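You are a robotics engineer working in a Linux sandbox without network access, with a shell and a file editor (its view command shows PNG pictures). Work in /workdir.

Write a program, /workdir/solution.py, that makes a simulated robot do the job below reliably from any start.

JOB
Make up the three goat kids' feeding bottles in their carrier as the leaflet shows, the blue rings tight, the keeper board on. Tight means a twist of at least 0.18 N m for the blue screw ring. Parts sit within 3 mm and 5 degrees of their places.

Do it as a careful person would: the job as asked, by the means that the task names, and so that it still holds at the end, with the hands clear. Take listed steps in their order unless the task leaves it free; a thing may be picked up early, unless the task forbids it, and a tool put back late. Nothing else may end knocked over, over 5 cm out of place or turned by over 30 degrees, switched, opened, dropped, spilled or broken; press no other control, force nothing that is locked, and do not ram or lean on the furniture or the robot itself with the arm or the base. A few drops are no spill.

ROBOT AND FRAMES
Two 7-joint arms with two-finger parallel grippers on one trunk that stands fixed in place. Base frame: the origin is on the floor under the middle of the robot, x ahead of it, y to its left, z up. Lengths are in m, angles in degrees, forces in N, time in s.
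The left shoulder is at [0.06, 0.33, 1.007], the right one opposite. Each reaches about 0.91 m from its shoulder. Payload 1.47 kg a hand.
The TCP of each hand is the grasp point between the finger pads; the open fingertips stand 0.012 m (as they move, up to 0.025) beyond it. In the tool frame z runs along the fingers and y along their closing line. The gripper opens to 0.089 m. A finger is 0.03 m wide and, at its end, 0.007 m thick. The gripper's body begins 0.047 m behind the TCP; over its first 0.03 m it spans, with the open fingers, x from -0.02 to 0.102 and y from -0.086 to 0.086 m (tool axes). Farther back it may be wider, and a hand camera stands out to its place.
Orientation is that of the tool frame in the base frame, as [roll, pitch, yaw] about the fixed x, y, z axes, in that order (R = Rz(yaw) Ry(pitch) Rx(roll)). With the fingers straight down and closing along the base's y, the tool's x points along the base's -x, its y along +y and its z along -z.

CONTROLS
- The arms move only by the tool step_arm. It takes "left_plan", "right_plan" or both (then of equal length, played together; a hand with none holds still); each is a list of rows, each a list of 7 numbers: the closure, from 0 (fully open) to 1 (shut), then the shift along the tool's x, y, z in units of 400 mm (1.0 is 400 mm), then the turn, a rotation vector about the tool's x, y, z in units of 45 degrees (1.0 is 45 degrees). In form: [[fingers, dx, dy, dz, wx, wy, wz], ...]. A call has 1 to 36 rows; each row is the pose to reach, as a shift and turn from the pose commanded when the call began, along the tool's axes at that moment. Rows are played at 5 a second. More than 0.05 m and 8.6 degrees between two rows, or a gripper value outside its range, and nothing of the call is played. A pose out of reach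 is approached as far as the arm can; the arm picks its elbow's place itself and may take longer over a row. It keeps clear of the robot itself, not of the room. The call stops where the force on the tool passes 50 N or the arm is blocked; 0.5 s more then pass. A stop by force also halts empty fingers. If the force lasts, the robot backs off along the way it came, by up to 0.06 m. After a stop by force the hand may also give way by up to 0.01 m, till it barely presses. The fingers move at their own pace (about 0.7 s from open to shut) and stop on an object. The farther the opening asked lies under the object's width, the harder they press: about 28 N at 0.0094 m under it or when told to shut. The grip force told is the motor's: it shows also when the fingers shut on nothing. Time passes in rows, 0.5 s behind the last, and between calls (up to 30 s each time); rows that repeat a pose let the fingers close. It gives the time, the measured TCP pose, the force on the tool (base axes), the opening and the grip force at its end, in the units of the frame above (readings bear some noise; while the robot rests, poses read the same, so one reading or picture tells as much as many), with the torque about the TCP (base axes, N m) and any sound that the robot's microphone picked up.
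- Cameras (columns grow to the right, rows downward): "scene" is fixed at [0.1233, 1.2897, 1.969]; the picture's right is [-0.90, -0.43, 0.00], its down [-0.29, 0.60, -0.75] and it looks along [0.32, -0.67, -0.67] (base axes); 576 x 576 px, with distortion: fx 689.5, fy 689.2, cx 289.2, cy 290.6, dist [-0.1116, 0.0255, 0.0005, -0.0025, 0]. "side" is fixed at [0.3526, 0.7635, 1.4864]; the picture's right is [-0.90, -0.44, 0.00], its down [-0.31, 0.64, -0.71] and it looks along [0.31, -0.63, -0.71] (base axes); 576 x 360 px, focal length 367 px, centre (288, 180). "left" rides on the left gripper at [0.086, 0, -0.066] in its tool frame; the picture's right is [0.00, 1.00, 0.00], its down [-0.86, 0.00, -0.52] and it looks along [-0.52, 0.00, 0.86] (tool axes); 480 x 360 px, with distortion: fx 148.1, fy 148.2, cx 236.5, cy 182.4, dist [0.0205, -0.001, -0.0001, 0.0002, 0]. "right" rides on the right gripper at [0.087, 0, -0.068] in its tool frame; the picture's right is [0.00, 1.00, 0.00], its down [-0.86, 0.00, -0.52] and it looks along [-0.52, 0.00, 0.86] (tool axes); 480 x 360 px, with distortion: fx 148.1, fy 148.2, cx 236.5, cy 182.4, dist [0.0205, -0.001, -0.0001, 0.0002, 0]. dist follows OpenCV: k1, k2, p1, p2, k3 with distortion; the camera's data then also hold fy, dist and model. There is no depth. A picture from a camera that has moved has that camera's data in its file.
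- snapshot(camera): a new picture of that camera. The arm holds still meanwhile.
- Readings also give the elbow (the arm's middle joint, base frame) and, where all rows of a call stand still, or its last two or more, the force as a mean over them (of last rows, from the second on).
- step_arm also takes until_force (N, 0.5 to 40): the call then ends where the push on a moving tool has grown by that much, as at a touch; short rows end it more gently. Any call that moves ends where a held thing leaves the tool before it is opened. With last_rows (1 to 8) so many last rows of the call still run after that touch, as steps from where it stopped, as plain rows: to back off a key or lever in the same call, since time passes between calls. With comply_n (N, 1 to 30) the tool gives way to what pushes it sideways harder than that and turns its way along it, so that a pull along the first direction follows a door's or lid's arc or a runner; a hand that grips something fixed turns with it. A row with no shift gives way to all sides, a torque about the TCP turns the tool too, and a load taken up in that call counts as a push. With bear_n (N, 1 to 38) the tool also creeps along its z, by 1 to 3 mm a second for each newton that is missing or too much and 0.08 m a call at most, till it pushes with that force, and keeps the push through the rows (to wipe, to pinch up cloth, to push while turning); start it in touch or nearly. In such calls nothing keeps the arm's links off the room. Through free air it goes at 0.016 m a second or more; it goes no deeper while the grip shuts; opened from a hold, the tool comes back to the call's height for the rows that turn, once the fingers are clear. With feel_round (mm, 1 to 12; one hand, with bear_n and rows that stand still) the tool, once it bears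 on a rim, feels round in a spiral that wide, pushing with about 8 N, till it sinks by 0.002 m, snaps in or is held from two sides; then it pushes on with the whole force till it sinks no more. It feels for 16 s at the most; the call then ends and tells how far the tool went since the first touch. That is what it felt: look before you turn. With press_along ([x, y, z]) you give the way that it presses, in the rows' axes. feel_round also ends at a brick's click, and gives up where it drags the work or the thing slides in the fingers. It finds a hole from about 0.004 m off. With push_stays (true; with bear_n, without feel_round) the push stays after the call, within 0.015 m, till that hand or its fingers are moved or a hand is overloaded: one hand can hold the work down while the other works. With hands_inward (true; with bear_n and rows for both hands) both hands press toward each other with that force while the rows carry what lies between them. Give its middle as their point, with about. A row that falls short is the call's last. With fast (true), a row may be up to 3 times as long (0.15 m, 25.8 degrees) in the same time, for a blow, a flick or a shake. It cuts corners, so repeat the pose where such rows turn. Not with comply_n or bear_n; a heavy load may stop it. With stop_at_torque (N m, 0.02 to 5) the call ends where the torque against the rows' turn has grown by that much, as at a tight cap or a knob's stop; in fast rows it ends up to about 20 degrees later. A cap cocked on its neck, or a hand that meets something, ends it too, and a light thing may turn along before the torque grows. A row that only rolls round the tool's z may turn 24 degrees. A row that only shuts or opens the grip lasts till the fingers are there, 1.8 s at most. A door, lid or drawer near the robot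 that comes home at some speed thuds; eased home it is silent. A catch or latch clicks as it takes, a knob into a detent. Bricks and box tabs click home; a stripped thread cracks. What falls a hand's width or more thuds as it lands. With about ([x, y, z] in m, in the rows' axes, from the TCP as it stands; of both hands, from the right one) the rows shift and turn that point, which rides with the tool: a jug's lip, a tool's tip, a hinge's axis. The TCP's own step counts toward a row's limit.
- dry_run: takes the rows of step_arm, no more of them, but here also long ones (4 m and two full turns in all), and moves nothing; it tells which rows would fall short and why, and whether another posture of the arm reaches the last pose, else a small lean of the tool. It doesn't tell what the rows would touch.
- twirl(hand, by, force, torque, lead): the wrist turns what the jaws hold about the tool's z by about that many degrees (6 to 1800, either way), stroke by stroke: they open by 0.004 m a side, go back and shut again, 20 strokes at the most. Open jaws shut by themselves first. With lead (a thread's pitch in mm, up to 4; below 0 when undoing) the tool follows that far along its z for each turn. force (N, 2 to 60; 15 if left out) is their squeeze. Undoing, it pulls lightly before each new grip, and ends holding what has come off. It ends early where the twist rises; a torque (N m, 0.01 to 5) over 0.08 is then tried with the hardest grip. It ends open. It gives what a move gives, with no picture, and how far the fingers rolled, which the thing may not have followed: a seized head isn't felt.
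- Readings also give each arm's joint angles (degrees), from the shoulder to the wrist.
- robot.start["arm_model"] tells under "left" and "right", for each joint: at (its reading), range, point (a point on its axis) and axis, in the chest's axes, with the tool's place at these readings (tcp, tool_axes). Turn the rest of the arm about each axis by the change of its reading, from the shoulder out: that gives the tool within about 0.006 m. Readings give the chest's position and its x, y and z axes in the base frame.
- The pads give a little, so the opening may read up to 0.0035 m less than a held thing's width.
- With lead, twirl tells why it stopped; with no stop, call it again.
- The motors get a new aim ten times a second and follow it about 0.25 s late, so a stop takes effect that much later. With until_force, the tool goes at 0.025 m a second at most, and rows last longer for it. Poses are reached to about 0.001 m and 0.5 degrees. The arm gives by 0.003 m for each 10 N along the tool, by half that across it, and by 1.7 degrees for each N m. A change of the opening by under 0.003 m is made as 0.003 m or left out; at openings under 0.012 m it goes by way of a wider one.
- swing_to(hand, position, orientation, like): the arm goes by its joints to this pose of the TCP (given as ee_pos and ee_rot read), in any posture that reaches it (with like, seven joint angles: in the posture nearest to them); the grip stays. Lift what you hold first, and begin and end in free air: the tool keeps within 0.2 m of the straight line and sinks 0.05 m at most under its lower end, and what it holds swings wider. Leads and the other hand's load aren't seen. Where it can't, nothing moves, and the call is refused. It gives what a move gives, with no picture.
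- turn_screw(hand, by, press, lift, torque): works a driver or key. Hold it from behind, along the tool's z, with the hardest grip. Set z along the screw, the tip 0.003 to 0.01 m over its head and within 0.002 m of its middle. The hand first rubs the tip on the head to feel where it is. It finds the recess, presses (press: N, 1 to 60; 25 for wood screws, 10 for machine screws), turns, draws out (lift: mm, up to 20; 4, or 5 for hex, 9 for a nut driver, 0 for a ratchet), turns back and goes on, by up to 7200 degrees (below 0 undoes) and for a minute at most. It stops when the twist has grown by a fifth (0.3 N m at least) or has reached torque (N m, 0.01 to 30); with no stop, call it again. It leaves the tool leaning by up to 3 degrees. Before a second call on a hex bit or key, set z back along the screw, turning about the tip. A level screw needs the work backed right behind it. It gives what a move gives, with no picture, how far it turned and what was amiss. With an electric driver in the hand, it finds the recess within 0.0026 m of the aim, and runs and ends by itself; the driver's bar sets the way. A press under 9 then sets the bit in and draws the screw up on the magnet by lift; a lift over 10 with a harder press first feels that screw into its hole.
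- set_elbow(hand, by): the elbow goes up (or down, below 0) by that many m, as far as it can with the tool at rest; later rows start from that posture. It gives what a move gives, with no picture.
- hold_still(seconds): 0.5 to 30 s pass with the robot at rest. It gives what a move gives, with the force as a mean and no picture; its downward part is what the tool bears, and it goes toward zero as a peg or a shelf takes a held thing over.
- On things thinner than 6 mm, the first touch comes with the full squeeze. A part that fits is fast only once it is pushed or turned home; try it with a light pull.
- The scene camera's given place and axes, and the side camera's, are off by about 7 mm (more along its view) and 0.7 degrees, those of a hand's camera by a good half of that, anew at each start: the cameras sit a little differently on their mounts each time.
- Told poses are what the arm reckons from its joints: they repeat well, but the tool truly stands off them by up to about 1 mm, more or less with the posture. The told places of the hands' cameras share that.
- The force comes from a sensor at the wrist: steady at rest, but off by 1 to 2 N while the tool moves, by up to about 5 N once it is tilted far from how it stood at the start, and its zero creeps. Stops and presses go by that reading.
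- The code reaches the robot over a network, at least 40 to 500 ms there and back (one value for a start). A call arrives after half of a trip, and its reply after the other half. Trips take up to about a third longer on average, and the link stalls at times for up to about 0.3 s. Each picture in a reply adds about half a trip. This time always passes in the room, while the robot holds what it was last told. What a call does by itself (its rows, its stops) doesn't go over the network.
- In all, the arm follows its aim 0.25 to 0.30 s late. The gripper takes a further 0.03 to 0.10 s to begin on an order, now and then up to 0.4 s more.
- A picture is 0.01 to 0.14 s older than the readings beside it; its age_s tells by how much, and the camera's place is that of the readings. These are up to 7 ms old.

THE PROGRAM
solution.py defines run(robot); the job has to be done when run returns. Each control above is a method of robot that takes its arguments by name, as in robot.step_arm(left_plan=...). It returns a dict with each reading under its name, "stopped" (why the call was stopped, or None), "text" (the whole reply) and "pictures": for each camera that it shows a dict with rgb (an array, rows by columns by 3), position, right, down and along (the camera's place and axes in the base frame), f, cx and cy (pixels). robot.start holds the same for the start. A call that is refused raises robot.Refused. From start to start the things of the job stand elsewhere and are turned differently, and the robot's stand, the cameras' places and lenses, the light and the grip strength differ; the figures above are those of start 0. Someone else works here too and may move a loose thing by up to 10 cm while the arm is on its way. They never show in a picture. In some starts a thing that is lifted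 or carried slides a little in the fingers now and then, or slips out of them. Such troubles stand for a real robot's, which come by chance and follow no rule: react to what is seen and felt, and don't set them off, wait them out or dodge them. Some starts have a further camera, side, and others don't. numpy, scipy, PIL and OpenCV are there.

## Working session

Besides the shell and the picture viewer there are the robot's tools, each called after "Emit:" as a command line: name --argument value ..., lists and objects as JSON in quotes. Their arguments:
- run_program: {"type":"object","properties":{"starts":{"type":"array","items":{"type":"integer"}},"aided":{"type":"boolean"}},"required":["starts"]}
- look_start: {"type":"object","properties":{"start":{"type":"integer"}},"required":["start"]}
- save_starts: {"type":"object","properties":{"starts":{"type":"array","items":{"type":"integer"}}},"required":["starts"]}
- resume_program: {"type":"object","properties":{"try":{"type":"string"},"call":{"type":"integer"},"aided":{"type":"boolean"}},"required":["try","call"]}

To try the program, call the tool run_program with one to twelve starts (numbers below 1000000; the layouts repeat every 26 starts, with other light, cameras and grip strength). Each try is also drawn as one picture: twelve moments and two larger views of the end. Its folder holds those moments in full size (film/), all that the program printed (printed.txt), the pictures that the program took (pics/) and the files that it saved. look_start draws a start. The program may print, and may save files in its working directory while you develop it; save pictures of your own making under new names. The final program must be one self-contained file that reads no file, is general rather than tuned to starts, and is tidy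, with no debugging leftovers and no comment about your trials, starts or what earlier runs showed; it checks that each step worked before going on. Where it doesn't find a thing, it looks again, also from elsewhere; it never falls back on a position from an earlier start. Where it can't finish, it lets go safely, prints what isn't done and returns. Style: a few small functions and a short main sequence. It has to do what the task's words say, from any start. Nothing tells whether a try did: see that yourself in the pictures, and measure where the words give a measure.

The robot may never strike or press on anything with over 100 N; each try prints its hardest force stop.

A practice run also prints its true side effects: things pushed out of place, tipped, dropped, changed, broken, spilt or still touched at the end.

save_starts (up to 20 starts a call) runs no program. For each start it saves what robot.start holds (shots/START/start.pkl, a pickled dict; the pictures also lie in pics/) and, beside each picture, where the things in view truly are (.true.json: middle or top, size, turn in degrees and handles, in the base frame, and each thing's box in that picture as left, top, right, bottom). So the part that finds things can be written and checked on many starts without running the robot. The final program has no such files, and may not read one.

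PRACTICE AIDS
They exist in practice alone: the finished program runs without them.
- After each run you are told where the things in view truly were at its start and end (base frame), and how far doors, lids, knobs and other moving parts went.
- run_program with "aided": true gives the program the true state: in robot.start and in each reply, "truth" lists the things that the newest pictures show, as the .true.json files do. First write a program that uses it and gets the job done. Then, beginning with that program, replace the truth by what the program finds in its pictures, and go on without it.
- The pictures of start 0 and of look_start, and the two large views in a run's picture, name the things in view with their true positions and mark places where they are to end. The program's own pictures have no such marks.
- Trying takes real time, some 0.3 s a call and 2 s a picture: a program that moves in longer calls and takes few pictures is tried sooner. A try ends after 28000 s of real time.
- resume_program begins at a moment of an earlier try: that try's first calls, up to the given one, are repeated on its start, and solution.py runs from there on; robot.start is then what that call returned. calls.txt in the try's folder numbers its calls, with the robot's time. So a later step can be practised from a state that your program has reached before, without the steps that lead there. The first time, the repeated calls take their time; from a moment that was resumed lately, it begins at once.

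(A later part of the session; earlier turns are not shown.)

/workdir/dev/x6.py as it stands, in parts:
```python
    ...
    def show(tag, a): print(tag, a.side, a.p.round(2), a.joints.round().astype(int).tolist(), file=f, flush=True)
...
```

Emit:
run_program --starts '[300,301,302,303,304,305,306,307,308,309,310,311]'

```text
start 300: the program ran to its end; ended at 750 s after 466 calls; force stops 0; side effects: none; picture: runs/060_start300/film.png
truly, at the start (base frame, m): wooden bottle carrier middle [0.729, 0.185, 0.807], turned -89.0 degrees; square feeding bottle middle [0.621, 0.385, 0.799], turned -92.0 degrees; yellow flow valve middle [0.629, -0.077, 0.751], turned -105.0 degrees; red rubber teat middle [0.702, -0.017, 0.764], turned -73.0 degrees; square feeding bottle middle [0.568, 0.512, 0.799], turned -64.0 degrees; yellow flow valve middle [0.572, -0.017, 0.751], turned -108.0 degrees; red rubber teat middle [0.665, -0.141, 0.764], turned -81.0 degrees; square feeding bottle middle [0.833, 0.313, 0.799], turned -88.0 degrees; yellow flow valve middle [0.616, -0.248, 0.751], turned -115.0 degrees; red rubber teat middle [0.731, -0.23, 0.764], turned -122.0 degrees; dark keeper board middle [0.606, 0.168, 0.746], turned -101.0 degrees; blue screw ring middle [0.873, -0.044, 0.751], turned 22.0 degrees; blue screw ring middle [0.78, -0.03, 0.751], turned -17.0 degrees; blue screw ring middle [0.742, -0.147, 0.751], turned -21.0 degrees
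truly, at the end (base frame, m): wooden bottle carrier middle [0.728, 0.185, 0.807], turned -89.0 degrees; square feeding bottle middle [0.728, 0.185, 0.814], turned -91.0 degrees; yellow flow valve middle [0.73, 0.101, 0.876], turned -92.0 degrees; red rubber teat middle [0.729, 0.101, 0.899], turned -87.0 degrees; square feeding bottle middle [0.73, 0.101, 0.814], turned -91.0 degrees; yellow flow valve middle [0.728, 0.185, 0.876], turned -89.0 degrees; red rubber teat middle [0.728, 0.185, 0.899], turned -59.0 degrees; square feeding bottle middle [0.727, 0.269, 0.814], turned -91.0 degrees; yellow flow valve middle [0.726, 0.269, 0.876], turned -80.0 degrees; red rubber teat middle [0.726, 0.269, 0.899], turned -89.0 degrees; dark keeper board middle [0.728, 0.185, 0.862], turned -89.0 degrees; blue screw ring middle [0.727, 0.269, 0.87], turned 10.0 degrees; blue screw ring middle [0.728, 0.185, 0.87], turned -44.0 degrees; blue screw ring middle [0.73, 0.101, 0.87], turned -38.0 degrees

start 301: the program ran to its end; ended at 888 s after 514 calls; force stops 0; side effects: none; picture: runs/060_start301/film.png
truly, at the start (base frame, m): wooden bottle carrier middle [0.723, 0.135, 0.807], turned -69.0 degrees; square feeding bottle middle [0.573, 0.406, 0.799], turned -80.0 degrees; yellow flow valve middle [0.596, -0.067, 0.751], turned -70.0 degrees; red rubber teat middle [0.59, 0.004, 0.764], turned -73.0 degrees; square feeding bottle middle [0.652, 0.506, 0.799], turned -98.0 degrees; yellow flow valve middle [0.676, -0.071, 0.751], turned -82.0 degrees; red rubber teat middle [0.692, -0.137, 0.764], turned -109.0 degrees; square feeding bottle middle [0.793, 0.393, 0.799], turned -101.0 degrees; yellow flow valve middle [0.618, -0.13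, 0.751], turned -63.0 degrees; red rubber teat middle [0.683, -0.21, 0.764], turned -99.0 degrees; dark keeper board middle [0.557, 0.202, 0.746], turned -87.0 degrees; blue screw ring middle [0.76, -0.073, 0.751], turned -24.0 degrees; blue screw ring middle [0.834, -0.176, 0.751], turned 5.0 degrees; blue screw ring middle [0.767, -0.252, 0.751], turned -5.0 degrees
truly, at the end (base frame, m): wooden bottle carrier middle [0.723, 0.135, 0.807], turned -69.0 degrees; square feeding bottle middle [0.753, 0.056, 0.814], turned -71.0 degrees; yellow flow valve middle [0.723, 0.135, 0.876], turned -55.0 degrees; red rubber teat middle [0.753, 0.056, 0.899], turned -80.0 degrees; square feeding bottle middle [0.692, 0.213, 0.814], turned -71.0 degrees; yellow flow valve middle [0.753, 0.056, 0.876], turned -78.0 degrees; red rubber teat middle [0.722, 0.134, 0.899], turned -100.0 degrees; square feeding bottle middle [0.723, 0.135, 0.814], turned -71.0 degrees; yellow flow valve middle [0.692, 0.213, 0.876], turned -42.0 degrees; red rubber teat middle [0.692, 0.213, 0.899], turned -80.0 degrees; dark keeper board middle [0.723, 0.135, 0.862], turned -69.0 degrees; blue screw ring middle [0.753, 0.056, 0.87], turned -56.0 degrees; blue screw ring middle [0.692, 0.213, 0.87], turned 33.0 degrees; blue screw ring middle [0.723, 0.135, 0.87], turned 4.0 degrees

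start 302: the program ran to its end; ended at 899 s after 479 calls; force stops 0; side effects: none; picture: runs/060_start302/film.png
truly, at the start (base frame, m): wooden bottle carrier middle [0.689, 0.142, 0.807], turned -88.0 degrees; square feeding bottle middle [0.597, 0.407, 0.799], turned -78.0 degrees; yellow flow valve middle [0.56, -0.063, 0.751], turned -114.0 degrees; red rubber teat middle [0.666, -0.069, 0.764], turned -71.0 degrees; square feeding bottle middle [0.6, 0.493, 0.799], turned -89.0 degrees; yellow flow valve middle [0.548, -0.133, 0.751], turned -96.0 degrees; red rubber teat middle [0.695, -0.141, 0.764], turned -105.0 degrees; square feeding bottle middle [0.68, 0.397, 0.799], turned -111.0 degrees; yellow flow valve middle [0.63, -0.254, 0.751], turned -106.0 degrees; red rubber teat middle [0.704, -0.214, 0.764], turned -90.0 degrees; dark keeper board middle [0.583, 0.124, 0.746], turned -86.0 degrees; blue screw ring middle [0.79, 0.01, 0.751], turned -7.0 degrees; blue screw ring middle [0.753, -0.061, 0.751], turned -17.0 degrees; blue screw ring middle [0.783, -0.227, 0.751], turned -5.0 degrees
truly, at the end (base frame, m): wooden bottle carrier middle [0.688, 0.142, 0.807], turned -88.0 degrees; square feeding bottle middle [0.691, 0.058, 0.814], turned -91.0 degrees; yellow flow valve middle [0.688, 0.142, 0.876], turned -100.0 degrees; red rubber teat middle [0.691, 0.058, 0.899], turned -72.0 degrees; square feeding bottle middle [0.689, 0.142, 0.814], turned -90.0 degrees; yellow flow valve middle [0.691, 0.059, 0.876], turned -76.0 degrees; red rubber teat middle [0.688, 0.142, 0.899], turned -86.0 degrees; square feeding bottle middle [0.686, 0.226, 0.814], turned -91.0 degrees; yellow flow valve middle [0.686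, 0.226, 0.876], turned -74.0 degrees; red rubber teat middle [0.686, 0.227, 0.899], turned -55.0 degrees; dark keeper board middle [0.689, 0.142, 0.862], turned -88.0 degrees; blue screw ring middle [0.691, 0.058, 0.87], turned -15.0 degrees; blue screw ring middle [0.689, 0.142, 0.87], turned -12.0 degrees; blue screw ring middle [0.686, 0.226, 0.87], turned 8.0 degrees

start 303: the program ran to its end; ended at 1038 s after 578 calls; force stops 0; side effects: none; picture: runs/060_start303/film.png
truly, at the start (base frame, m): wooden bottle carrier middle [0.735, 0.159, 0.807], turned -83.0 degrees; square feeding bottle middle [0.563, 0.41, 0.799], turned -79.0 degrees; yellow flow valve middle [0.665, -0.111, 0.751], turned -92.0 degrees; red rubber teat middle [0.665, -0.026, 0.764], turned -68.0 degrees; square feeding bottle middle [0.732, 0.538, 0.799], turned -101.0 degrees; yellow flow valve middle [0.576, -0.133, 0.751], turned -107.0 degrees; red rubber teat middle [0.732, -0.16, 0.764], turned -107.0 degrees; square feeding bottle middle [0.724, 0.411, 0.799], turned -81.0 degrees; yellow flow valve middle [0.591, -0.248, 0.751], turned -80.0 degrees; red rubber teat middle [0.693, -0.23, 0.764], turned -100.0 degrees; dark keeper board middle [0.563, 0.14, 0.746], turned -96.0 degrees; blue screw ring middle [0.751, -0.061, 0.751], turned -12.0 degrees; blue screw ring middle [0.84, -0.125, 0.751], turned 37.0 degrees; blue screw ring middle [0.826, -0.215, 0.751], turned 5.0 degrees
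truly, at the end (base frame, m): wooden bottle carrier middle [0.734, 0.159, 0.807], turned -83.0 degrees; square feeding bottle middle [0.744, 0.076, 0.814], turned -86.0 degrees; yellow flow valve middle [0.743, 0.076, 0.876], turned -80.0 degrees; red rubber teat middle [0.743, 0.076, 0.899], turned -63.0 degrees; square feeding bottle middle [0.725, 0.242, 0.814], turned -86.0 degrees; yellow flow valve middle [0.734, 0.158, 0.876], turned -83.0 degrees; red rubber teat middle [0.734, 0.158, 0.899], turned -91.0 degrees; square feeding bottle middle [0.734, 0.159, 0.814], turned -86.0 degrees; yellow flow valve middle [0.725, 0.242, 0.876], turned -36.0 degrees; red rubber teat middle [0.725, 0.242, 0.899], turned -62.0 degrees; dark keeper board middle [0.735, 0.158, 0.862], turned -84.0 degrees; blue screw ring middle [0.744, 0.075, 0.87], turned -59.0 degrees; blue screw ring middle [0.734, 0.159, 0.87], turned 69.0 degrees; blue screw ring middle [0.725, 0.242, 0.87], turned 20.0 degrees

start 304: the program ran to its end; ended at 812 s after 491 calls; force stops 0; side effects: none; picture: runs/060_start304/film.png
truly, at the start (base frame, m): wooden bottle carrier middle [0.718, 0.147, 0.807], turned -103.0 degrees; square feeding bottle middle [0.562, 0.378, 0.799], turned -98.0 degrees; yellow flow valve middle [0.568, -0.041, 0.751], turned -77.0 degrees; red rubber teat middle [0.648, -0.066, 0.764], turned -111.0 degrees; square feeding bottle middle [0.641, 0.533, 0.799], turned -71.0 degrees; yellow flow valve middle [0.58, -0.131, 0.751], turned -93.0 degrees; red rubber teat middle [0.678, -0.133, 0.764], turned -97.0 degrees; square feeding bottle middle [0.713, 0.391, 0.799], turned -75.0 degrees; yellow flow valve middle [0.641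, -0.262, 0.751], turned -86.0 degrees; red rubber teat middle [0.725, -0.25, 0.764], turned -89.0 degrees; dark keeper board middle [0.571, 0.168, 0.746], turned -80.0 degrees; blue screw ring middle [0.761, -0.082, 0.751], turned -5.0 degrees; blue screw ring middle [0.84, -0.138, 0.751], turned 8.0 degrees; blue screw ring middle [0.855, -0.214, 0.751], turned -2.0 degrees
truly, at the end (base frame, m): wooden bottle carrier middle [0.718, 0.147, 0.807], turned -103.0 degrees; square feeding bottle middle [0.7, 0.065, 0.814], turned -105.0 degrees; yellow flow valve middle [0.718, 0.147, 0.876], turned -60.0 degrees; red rubber teat middle [0.7, 0.066, 0.899], turned -104.0 degrees; square feeding bottle middle [0.718, 0.147, 0.814], turned -105.0 degrees; yellow flow valve middle [0.7, 0.066, 0.876], turned -79.0 degrees; red rubber teat middle [0.719, 0.148, 0.899], turned -80.0 degrees; square feeding bottle middle [0.737, 0.229, 0.814], turned -105.0 degrees; yellow flow valve middle [0.737, 0.229, 0.876], turned -58.0 degrees; red rubber teat middle [0.737, 0.229, 0.899], turned -53.0 degrees; dark keeper board middle [0.719, 0.148, 0.862], turned -103.0 degrees; blue screw ring middle [0.7, 0.065, 0.87], turned 2.0 degrees; blue screw ring middle [0.718, 0.147, 0.87], turned 39.0 degrees; blue screw ring middle [0.737, 0.229, 0.87], turned -1.0 degrees

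start 305: the program ran to its end; ended at 929 s after 514 calls; force stops 0; side effects: none; picture: runs/060_start305/film.png
truly, at the start (base frame, m): wooden bottle carrier middle [0.705, 0.191, 0.807], turned -90.0 degrees; square feeding bottle middle [0.55, 0.399, 0.799], turned -87.0 degrees; yellow flow valve middle [0.651, -0.078, 0.751], turned -72.0 degrees; red rubber teat middle [0.611, -0.009, 0.764], turned -62.0 degrees; square feeding bottle middle [0.66, 0.529, 0.799], turned -110.0 degrees; yellow flow valve middle [0.654, -0.171, 0.751], turned -67.0 degrees; red rubber teat middle [0.724, -0.098, 0.764], turned -94.0 degrees; square feeding bottle middle [0.72, 0.386, 0.799], turned -91.0 degrees; yellow flow valve middle [0.59, -0.207, 0.751], turned -59.0 degrees; red rubber teat middle [0.768, -0.242, 0.764], turned -70.0 degrees; dark keeper board middle [0.596, 0.186, 0.746], turned -84.0 degrees; blue screw ring middle [0.767, 0.001, 0.751], turned 9.0 degrees; blue screw ring middle [0.901, -0.115, 0.751], turned 17.0 degrees; blue screw ring middle [0.83, -0.066, 0.751], turned 0.0 degrees
truly, at the end (base frame, m): wooden bottle carrier middle [0.706, 0.191, 0.807], turned -91.0 degrees; square feeding bottle middle [0.706, 0.191, 0.814], turned -93.0 degrees; yellow flow valve middle [0.705, 0.107, 0.876], turned -63.0 degrees; red rubber teat middle [0.705, 0.108, 0.899], turned -54.0 degrees; square feeding bottle middle [0.705, 0.107, 0.814], turned -93.0 degrees; yellow flow valve middle [0.706, 0.275, 0.876], turned -34.0 degrees; red rubber teat middle [0.706, 0.192, 0.899], turned -76.0 degrees; square feeding bottle middle [0.707, 0.275, 0.814], turned -93.0 degrees; yellow flow valve middle [0.706,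 0.191, 0.876], turned -28.0 degrees; red rubber teat middle [0.706, 0.275, 0.899], turned -32.0 degrees; dark keeper board middle [0.706, 0.191, 0.862], turned -91.0 degrees; blue screw ring middle [0.706, 0.191, 0.87], turned 0.0 degrees; blue screw ring middle [0.707, 0.275, 0.87], turned 15.0 degrees; blue screw ring middle [0.705, 0.107, 0.87], turned -17.0 degrees

start 306: the program ran to its end; ended at 769 s after 467 calls; force stops 0; side effects: none; picture: runs/060_start306/film.png
truly, at the start (base frame, m): wooden bottle carrier middle [0.675, 0.158, 0.807], turned -89.0 degrees; square feeding bottle middle [0.606, 0.36, 0.799], turned -74.0 degrees; yellow flow valve middle [0.565, -0.064, 0.751], turned -78.0 degrees; red rubber teat middle [0.673, -0.069, 0.764], turned -100.0 degrees; square feeding bottle middle [0.573, 0.497, 0.799], turned -101.0 degrees; yellow flow valve middle [0.547, -0.136, 0.751], turned -108.0 degrees; red rubber teat middle [0.728, -0.165, 0.764], turned -86.0 degrees; square feeding bottle middle [0.715, 0.381, 0.799], turned -54.0 degrees; yellow flow valve middle [0.606, -0.168, 0.751], turned -90.0 degrees; red rubber teat middle [0.666, -0.15, 0.764], turned -102.0 degrees; dark keeper board middle [0.576, 0.141, 0.746], turned -91.0 degrees; blue screw ring middle [0.804, -0.004, 0.751], turned -9.0 degrees; blue screw ring middle [0.756, -0.07, 0.751], turned -5.0 degrees; blue screw ring middle [0.734, -0.242, 0.751], turned 6.0 degrees
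truly, at the end (base frame, m): wooden bottle carrier middle [0.675, 0.158, 0.807], turned -89.0 degrees; square feeding bottle middle [0.675, 0.158, 0.814], turned -91.0 degrees; yellow flow valve middle [0.673, 0.242, 0.876], turned -47.0 degrees; red rubber teat middle [0.678, 0.074, 0.899], turned -88.0 degrees; square feeding bottle middle [0.673, 0.242, 0.814], turned -91.0 degrees; yellow flow valve middle [0.675, 0.158, 0.876], turned -81.0 degrees; red rubber teat middle [0.673, 0.242, 0.899], turned -55.0 degrees; square feeding bottle middle [0.677, 0.074, 0.814], turned -91.0 degrees; yellow flow valve middle [0.677, 0.074, 0.876], turned -73.0 degrees; red rubber teat middle [0.675, 0.158, 0.899], turned -73.0 degrees; dark keeper board middle [0.675, 0.158, 0.862], turned -89.0 degrees; blue screw ring middle [0.675, 0.158, 0.87], turned 13.0 degrees; blue screw ring middle [0.677, 0.074, 0.87], turned -28.0 degrees; blue screw ring middle [0.673, 0.242, 0.87], turned 21.0 degrees

start 307: the program ran to its end; ended at 896 s after 520 calls; force stops 0; side effects: none; picture: runs/060_start307/film.png
truly, at the start (base frame, m): wooden bottle carrier middle [0.691, 0.148, 0.807], turned -87.0 degrees; square feeding bottle middle [0.561, 0.369, 0.799], turned -98.0 degrees; yellow flow valve middle [0.569, -0.069, 0.751], turned -104.0 degrees; red rubber teat middle [0.681, -0.04, 0.764], turned -105.0 degrees; square feeding bottle middle [0.63, 0.53, 0.799], turned -85.0 degrees; yellow flow valve middle [0.648, -0.11, 0.751], turned -101.0 degrees; red rubber teat middle [0.709, -0.129, 0.764], turned -94.0 degrees; square feeding bottle middle [0.642, 0.436, 0.799], turned -66.0 degrees; yellow flow valve middle [0.577,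 -0.165, 0.751], turned -96.0 degrees; red rubber teat middle [0.703, -0.234, 0.764], turned -58.0 degrees; dark keeper board middle [0.572, 0.15, 0.746], turned -86.0 degrees; blue screw ring middle [0.81, -0.019, 0.751], turned -15.0 degrees; blue screw ring middle [0.767, -0.103, 0.751], turned 7.0 degrees; blue screw ring middle [0.856, -0.22, 0.751], turned 22.0 degrees
truly, at the end (base frame, m): wooden bottle carrier middle [0.691, 0.148, 0.807], turned -87.0 degrees; square feeding bottle middle [0.687, 0.232, 0.814], turned -89.0 degrees; yellow flow valve middle [0.691, 0.148, 0.876], turned -83.0 degrees; red rubber teat middle [0.691, 0.148, 0.899], turned -151.0 degrees; square feeding bottle middle [0.691, 0.148, 0.814], turned -89.0 degrees; yellow flow valve middle [0.696, 0.064, 0.876], turned -90.0 degrees; red rubber teat middle [0.696, 0.064, 0.899], turned -86.0 degrees; square feeding bottle middle [0.696, 0.064, 0.814], turned -89.0 degrees; red rubber teat middle [0.686, 0.232, 0.899], turned -25.0 degrees; dark keeper board middle [0.692, 0.148, 0.862], turned -87.0 degrees; blue screw ring middle [0.691, 0.148, 0.87], turned 5.0 degrees; blue screw ring middle [0.696, 0.064, 0.87], turned -15.0 degrees; blue screw ring middle [0.687, 0.232, 0.87], turned 39.0 degrees

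start 308: the program ran to its end; ended at 904 s after 534 calls; force stops 0; side effects: none; picture: runs/060_start308/film.png
truly, at the start (base frame, m): wooden bottle carrier middle [0.729, 0.139, 0.807], turned -68.0 degrees; square feeding bottle middle [0.683, 0.345, 0.799], turned -88.0 degrees; yellow flow valve middle [0.586, -0.054, 0.751], turned -106.0 degrees; red rubber teat middle [0.652, -0.073, 0.764], turned -82.0 degrees; square feeding bottle middle [0.596, 0.453, 0.799], turned -63.0 degrees; yellow flow valve middle [0.553, -0.144, 0.751], turned -116.0 degrees; red rubber teat middle [0.666, -0.132, 0.764], turned -75.0 degrees; square feeding bottle middle [0.731, 0.452, 0.799], turned -58.0 degrees; yellow flow valve middle [0.592, -0.239, 0.751], turned -100.0 degrees; red rubber teat middle [0.687, -0.214, 0.764], turned -120.0 degrees; dark keeper board middle [0.589, 0.177, 0.746], turned -89.0 degrees; blue screw ring middle [0.747, -0.083, 0.751], turned -16.0 degrees; blue screw ring middle [0.858, -0.081, 0.751], turned 29.0 degrees; blue screw ring middle [0.781, -0.168, 0.751], turned -26.0 degrees
truly, at the end (base frame, m): wooden bottle carrier middle [0.729, 0.139, 0.807], turned -68.0 degrees; square feeding bottle middle [0.698, 0.217, 0.814], turned -71.0 degrees; yellow flow valve middle [0.729, 0.139, 0.876], turned -88.0 degrees; red rubber teat middle [0.76, 0.061, 0.899], turned -78.0 degrees; square feeding bottle middle [0.729, 0.139, 0.814], turned -71.0 degrees; yellow flow valve middle [0.76, 0.061, 0.876], turned -97.0 degrees; red rubber teat middle [0.729, 0.139, 0.899], turned -53.0 degrees; square feeding bottle middle [0.76, 0.061, 0.814], turned -71.0 degrees; yellow flow valve middle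 [0.698, 0.217, 0.876], turned -60.0 degrees; red rubber teat middle [0.698, 0.217, 0.899], turned -97.0 degrees; dark keeper board middle [0.729, 0.139, 0.862], turned -69.0 degrees; blue screw ring middle [0.76, 0.061, 0.87], turned -12.0 degrees; blue screw ring middle [0.698, 0.217, 0.87], turned 13.0 degrees; blue screw ring middle [0.729, 0.139, 0.87], turned 7.0 degrees

start 309: the program ran to its end; ended at 1095 s after 663 calls; force stops 0; side effects: none; picture: runs/060_start309/film.png
truly, at the start (base frame, m): wooden bottle carrier middle [0.707, 0.144, 0.807], turned -80.0 degrees; square feeding bottle middle [0.559, 0.391, 0.799], turned -101.0 degrees; yellow flow valve middle [0.57, 0.004, 0.751], turned -77.0 degrees; red rubber teat middle [0.685, -0.071, 0.764], turned -97.0 degrees; square feeding bottle middle [0.57, 0.523, 0.799], turned -60.0 degrees; yellow flow valve middle [0.547, -0.113, 0.751], turned -123.0 degrees; red rubber teat middle [0.692, -0.138, 0.764], turned -89.0 degrees; square feeding bottle middle [0.694, 0.409, 0.799], turned -83.0 degrees; yellow flow valve middle [0.618, -0.112, 0.751], turned -67.0 degrees; red rubber teat middle [0.677, -0.251, 0.764], turned -96.0 degrees; dark keeper board middle [0.557, 0.188, 0.746], turned -93.0 degrees; blue screw ring middle [0.769, -0.088, 0.751], turned -4.0 degrees; blue screw ring middle [0.858, -0.164, 0.751], turned -14.0 degrees; blue screw ring middle [0.777, -0.161, 0.751], turned 26.0 degrees
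truly, at the end (base frame, m): wooden bottle carrier middle [0.706, 0.144, 0.807], turned -81.0 degrees; square feeding bottle middle [0.706, 0.144, 0.814], turned -173.0 degrees; yellow flow valve middle [0.706, 0.143, 0.876], turned -64.0 degrees; red rubber teat middle [0.72, 0.061, 0.899], turned -86.0 degrees; square feeding bottle middle [0.693, 0.227, 0.814], turned -83.0 degrees; yellow flow valve middle [0.72, 0.061, 0.876], turned -95.0 degrees; red rubber teat middle [0.707, 0.143, 0.899], turned -72.0 degrees; square feeding bottle middle [0.72, 0.061, 0.814], turned -83.0 degrees; yellow flow valve middle [0.692, 0.227, 0.876], turned -39.0 degrees; red rubber teat middle [0.692, 0.227, 0.899], turned -58.0 degrees; dark keeper board middle [0.706, 0.144, 0.862], turned -81.0 degrees; blue screw ring middle [0.72, 0.061, 0.87], turned -21.0 degrees; blue screw ring middle [0.693, 0.227, 0.87], turned 7.0 degrees; blue screw ring middle [0.706, 0.144, 0.87], turned 57.0 degrees

start 310: the program ran to its end; ended at 885 s after 501 calls; force stops 0; side effects: none; picture: runs/060_start310/film.png
truly, at the start (base frame, m): wooden bottle carrier middle [0.699, 0.167, 0.807], turned -85.0 degrees; square feeding bottle middle [0.549, 0.39, 0.799], turned -91.0 degrees; yellow flow valve middle [0.577, -0.054, 0.751], turned -87.0 degrees; red rubber teat middle [0.704, -0.045, 0.764], turned -108.0 degrees; square feeding bottle middle [0.729, 0.52, 0.799], turned -89.0 degrees; yellow flow valve middle [0.553, -0.112, 0.751], turned -99.0 degrees; red rubber teat middle [0.682, -0.116, 0.764], turned -63.0 degrees; square feeding bottle middle [0.806, 0.309, 0.799], turned -97.0 degrees; yellow flow valve middle [0.559, -0.213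, 0.751], turned -74.0 degrees; red rubber teat middle [0.654, -0.248, 0.764], turned -98.0 degrees; dark keeper board middle [0.573, 0.193, 0.746], turned -89.0 degrees; blue screw ring middle [0.797, 0.018, 0.751], turned -18.0 degrees; blue screw ring middle [0.867, -0.116, 0.751], turned -25.0 degrees; blue screw ring middle [0.758, -0.229, 0.751], turned -26.0 degrees
truly, at the end (base frame, m): wooden bottle carrier middle [0.699, 0.167, 0.807], turned -85.0 degrees; square feeding bottle middle [0.706, 0.083, 0.814], turned -87.0 degrees; yellow flow valve middle [0.699, 0.167, 0.876], turned -73.0 degrees; red rubber teat middle [0.707, 0.084, 0.899], turned -116.0 degrees; square feeding bottle middle [0.691, 0.251, 0.814], turned -87.0 degrees; yellow flow valve middle [0.691, 0.251, 0.876], turned -70.0 degrees; red rubber teat middle [0.699, 0.167, 0.899], turned -42.0 degrees; square feeding bottle middle [0.699, 0.167, 0.814], turned -87.0 degrees; yellow flow valve middle [0.707, 0.083, 0.876], turned -43.0 degrees; red rubber teat middle [0.691, 0.25, 0.899], turned -68.0 degrees; dark keeper board middle [0.699, 0.167, 0.862], turned -85.0 degrees; blue screw ring middle [0.699, 0.167, 0.87], turned -47.0 degrees; blue screw ring middle [0.691, 0.251, 0.87], turned -20.0 degrees; blue screw ring middle [0.706, 0.083, 0.87], turned -26.0 degrees

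start 311: the program ran to its end; ended at 658 s after 329 calls; force stops 0; side effects: pw bottle on the floor; picture: runs/060_start311/film.png
truly, at the start (base frame, m): wooden bottle carrier middle [0.695, 0.15, 0.807], turned -94.0 degrees; square feeding bottle middle [0.568, 0.4, 0.799], turned -86.0 degrees; yellow flow valve middle [0.587, -0.033, 0.751], turned -57.0 degrees; red rubber teat middle [0.666, -0.039, 0.764], turned -54.0 degrees; square feeding bottle middle [0.656, 0.525, 0.799], turned -79.0 degrees; yellow flow valve middle [0.683, -0.181, 0.751], turned -106.0 degrees; red rubber teat middle [0.649, -0.118, 0.764], turned -97.0 degrees; square feeding bottle middle [0.674, 0.388, 0.799], turned -54.0 degrees; yellow flow valve middle [0.587, -0.121, 0.751], turned -94.0 degrees; red rubber teat middle [0.762, -0.244, 0.764], turned -79.0 degrees; dark keeper board middle [0.569, 0.179, 0.746], turned -87.0 degrees; blue screw ring middle [0.75, -0.072, 0.751], turned -10.0 degrees; blue screw ring middle [0.847, -0.091, 0.751], turned -22.0 degrees; blue screw ring middle [0.778, -0.171, 0.751], turned -19.0 degrees
truly, at the end (base frame, m): wooden bottle carrier middle [0.695, 0.15, 0.807], turned -94.0 degrees; square feeding bottle middle [0.633, -0.318, 0.026], turned 22.0 degrees; yellow flow valve middle [0.587, -0.033, 0.751], turned -57.0 degrees; red rubber teat middle [0.666, -0.039, 0.764], turned -54.0 degrees; square feeding bottle middle [0.656, 0.525, 0.799], turned -79.0 degrees; yellow flow valve middle [0.683, -0.181, 0.751], turned -106.0 degrees; red rubber teat middle [0.649, -0.118, 0.764], turned -97.0 degrees; square feeding bottle middle [0.689, 0.066, 0.814], turned -95.0 degrees; yellow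 flow valve middle [0.587, -0.121, 0.751], turned -94.0 degrees; red rubber teat middle [0.762, -0.244, 0.764], turned -79.0 degrees; dark keeper board middle [0.569, 0.179, 0.746], turned -87.0 degrees; blue screw ring middle [0.75, -0.072, 0.751], turned -10.0 degrees; blue screw ring middle [0.847, -0.091, 0.751], turned -22.0 degrees; blue screw ring middle [0.778, -0.171, 0.751], turned -19.0 degrees
Stopped: a bottle is lost. Not fitted: bottle, bottle, valve, valve, valve, teat, teat, teat, ring, ring, ring, board
```

```bash
cd /workdir; cmp solution.py runs/060_start311/solution.py && echo same; for d in runs/060*; do echo "$d pics $(ls $d/pics/*.png | wc -l) printed $(wc -c < $d/printed.txt)"; done; sed -n 38,62p runs/060_start311/calls.txt | tr '\n' ';'; ls runs/060_start311/pics | grep png | sed -n 1,30p | tr '\n' ' '; cat dev/sheet.py
```

```text
same
runs/060_start300 pics 69 printed 0
runs/060_start301 pics 77 printed 0
runs/060_start302 pics 75 printed 0
runs/060_start303 pics 94 printed 0
runs/060_start304 pics 71 printed 0
runs/060_start305 pics 74 printed 0
runs/060_start306 pics 70 printed 0
runs/060_start307 pics 74 printed 0
runs/060_start308 pics 80 printed 0
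runs/060_start309 pics 118 printed 0
runs/060_start310 pics 71 printed 0
runs/060_start311 pics 133 printed 118
38 84.4 s step_arm;39 85.7 s step_arm;40 85.8 s snapshot;41 97.6 s step_arm;42 97.8 s snapshot;43 99.1 s step_arm;44 100.7 s step_arm;45 100.9 s snapshot;46 102.2 s step_arm;47 103.3 s step_arm;48 104.4 s step_arm;49 106.0 s step_arm;50 107.1 s step_arm;51 108.6 s step_arm;52 109.8 s step_arm;53 111.1 s step_arm;54 113.8 s step_arm;55 114.0 s snapshot;56 117.0 s step_arm;57 117.1 s snapshot;58 120.5 s step_arm;59 120.6 s snapshot;60 123.5 s step_arm;61 123.7 s snapshot;62 126.4 s step_arm;000_left.png 000_right.png 000_scene.png 000_side.png 005_right.png 008_right.png 010_right.png 013_right.png 018_left.png 020_left.png 023_left.png 025_left.png 028_left.png 031_left.png 034_left.png 043_left.png 051_left.png 054_left.png 057_left.png 069_left.png 072_left.png 074_left.png 077_left.png 079_left.png 084_right.png 086_right.png 089_right.png 091_right.png 096_left.png 098_left.png # contact sheet of a run's own pictures: sheet.py RUN first last [cols]
import sys,glob,cv2,numpy as np
run,a,b=sys.argv[1],int(sys.argv[2]),int(sys.argv[3]); cols=int(sys.argv[4]) if len(sys.argv)>4 else 5
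fs=[f for f in sorted(glob.glob(f'/workdir/runs/{run}/pics/*.png')) if 'left' in f.split('/')[-1] or 'right' in f.split('/')[-1]]
ims=[]
for f in fs[a:b]:
    im=cv2.imread(f)[20:290,60:420].copy(); cv2.putText(im,f.split('/')[-1][:-4],(4,18),0,.6,(0,255,255),2); ims.append(im)
while len(ims)%cols: ims.append(np.zeros_like(ims[0]))
cv2.imwrite('/workdir/tmp/show.png',np.vstack([np.hstack(ims[i:i+cols]) for i in range(0,len(ims),cols)]))
```

View /workdir/runs/060_start311/film.png

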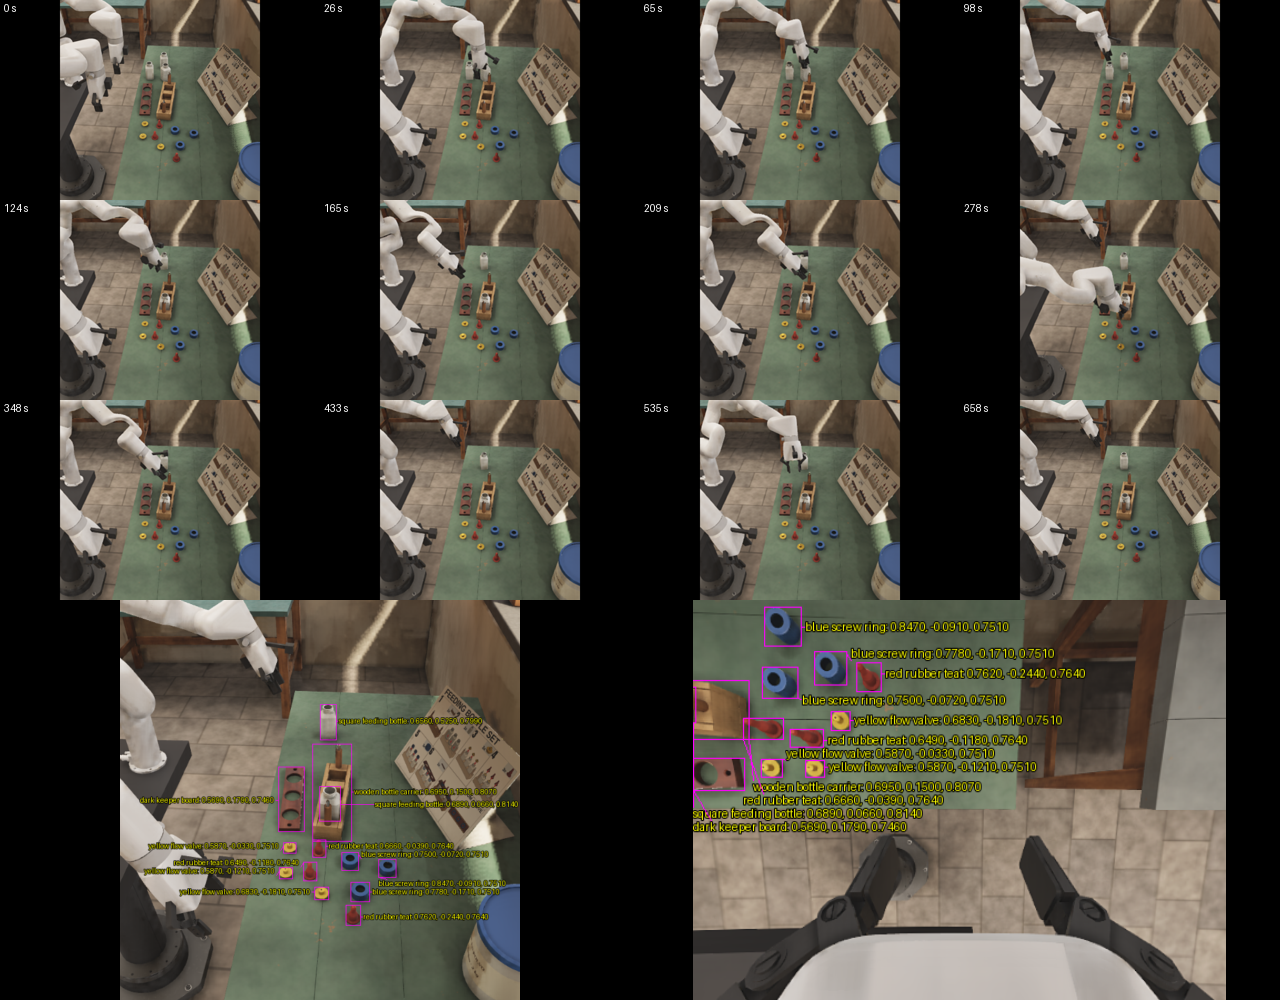

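```bash
cd /workdir; python3 - <<'EOF'
import glob,cv2,numpy as np
def pics(run): return [f for f in sorted(glob.glob(f'runs/{run}/pics/*.png')) if not f.split('/')[-1].startswith('000')]
def tile(f,tag):
    im=cv2.imread(f)[20:290,60:420].copy(); cv2.putText(im,tag+' '+f.split('/')[-1][:-4],(4,18),0,.6,(0,255,255),2); return im
rows=[[tile(f,'311') for f in pics('060_start311')[12:17]]]
p=pics('060_start307'); rows+=[[tile(f,'307') for f in p[k:k+5]] for k in (31,36)]
p=pics('060_start309'); rows+=[[tile(p[k],'309') for k in (13,14,15,16,17)]]
cv2.imwrite('tmp/show.png',np.vstack([np.hstack(r) for r in rows]))
EOF
```

```text
(no output)
```

View /workdir/tmp/show.png

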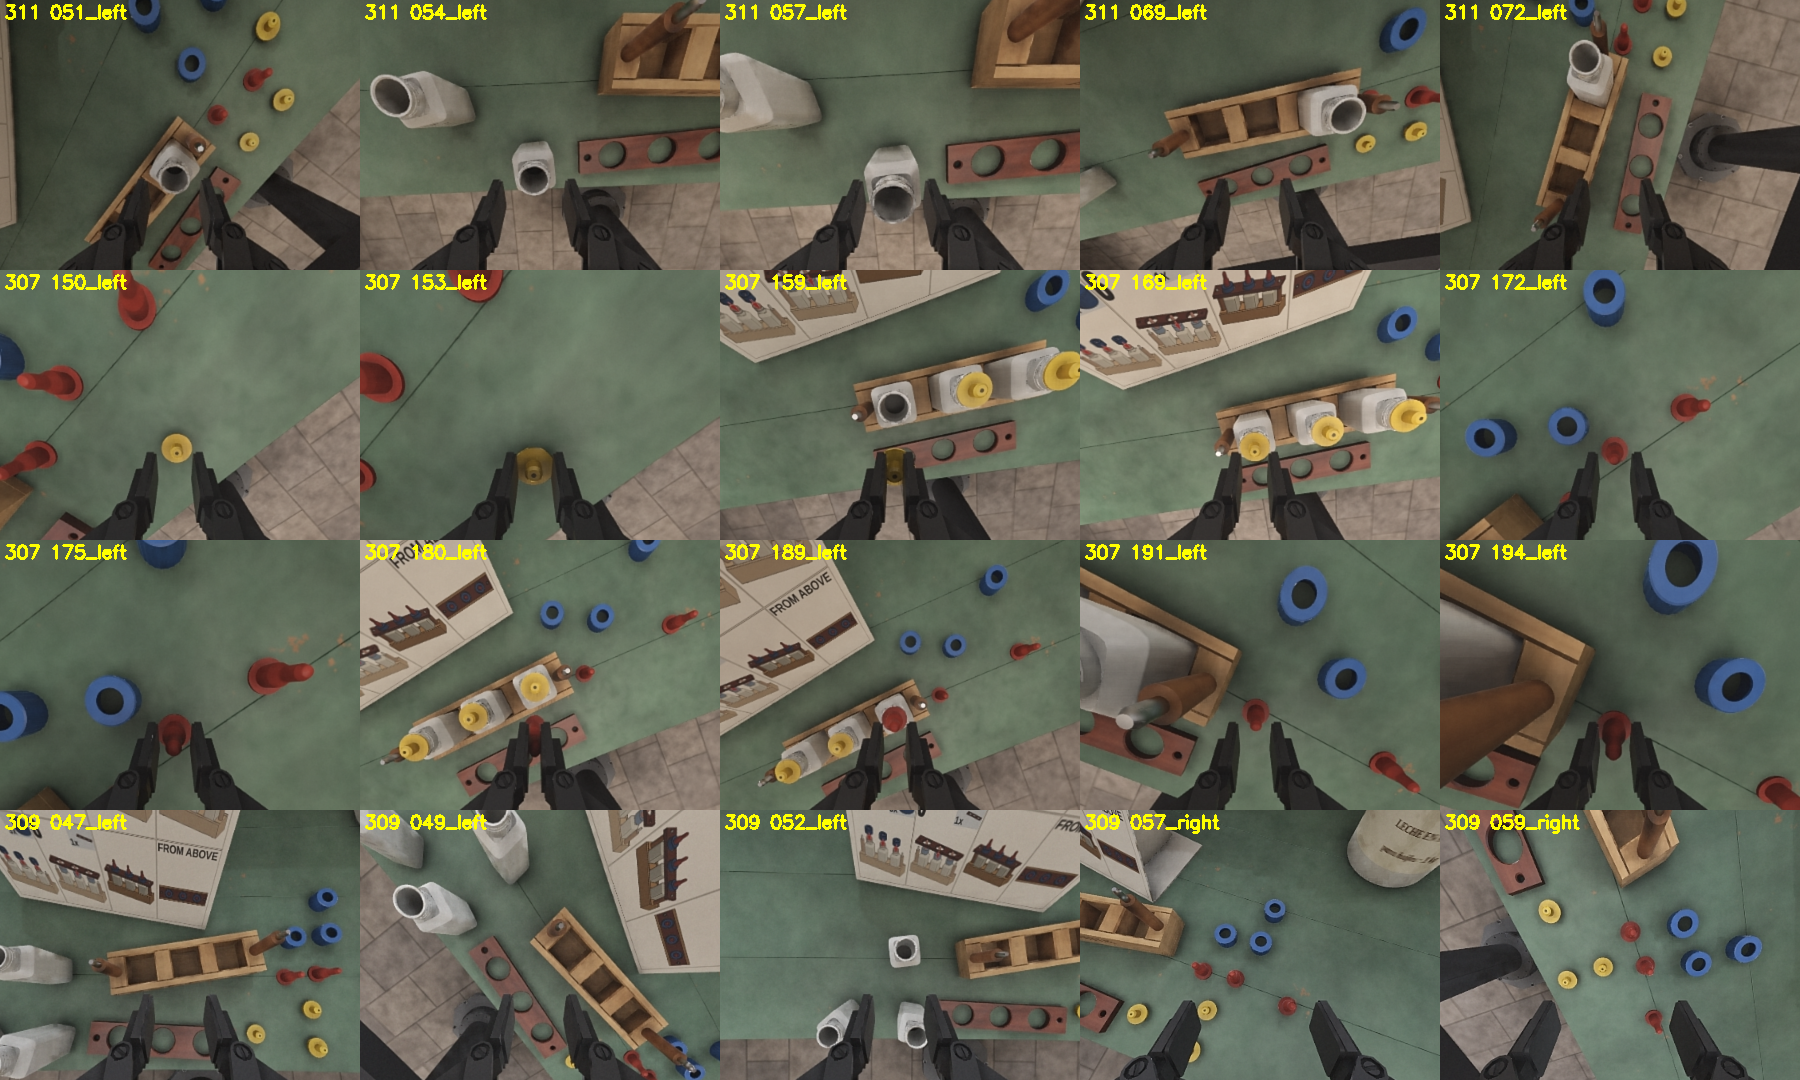

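```bash
cd /workdir; python3 - <<'EOF'
import glob,cv2,numpy as np
def pics(run): return [f for f in sorted(glob.glob(f'runs/{run}/pics/*.png')) if not f.split('/')[-1].startswith('000')]
def tile(f,tag):
    im=cv2.imread(f)[20:290,60:420].copy(); cv2.putText(im,tag+' '+f.split('/')[-1][:-4],(4,18),0,.6,(0,255,255),2); return cv2.resize(im,(300,225),interpolation=cv2.INTER_AREA)
p=pics('060_start309')
rows=[[tile(p[k],'309') for k in ks] for ks in ((9,10,11,20,21,22),(24,26,28,30,31,33),(38,40,42,44,46,48))]
cv2.imwrite('tmp/show.png',np.vstack([np.hstack(r) for r in rows]))
a=cv2.imread('runs/060_start307/pics/169_left.png')[0:150,40:330]; b=cv2.imread('start0/pics/000_side.png')
a=cv2.resize(a,None,fx=4,fy=4,interpolation=cv2.INTER_CUBIC); b=cv2.resize(b,None,fx=1160/576,fy=1160/576,interpolation=cv2.INTER_CUBIC)
cv2.imwrite('tmp/show2.png',np.vstack([a,b]))
EOF
```

```text
(no output)
```

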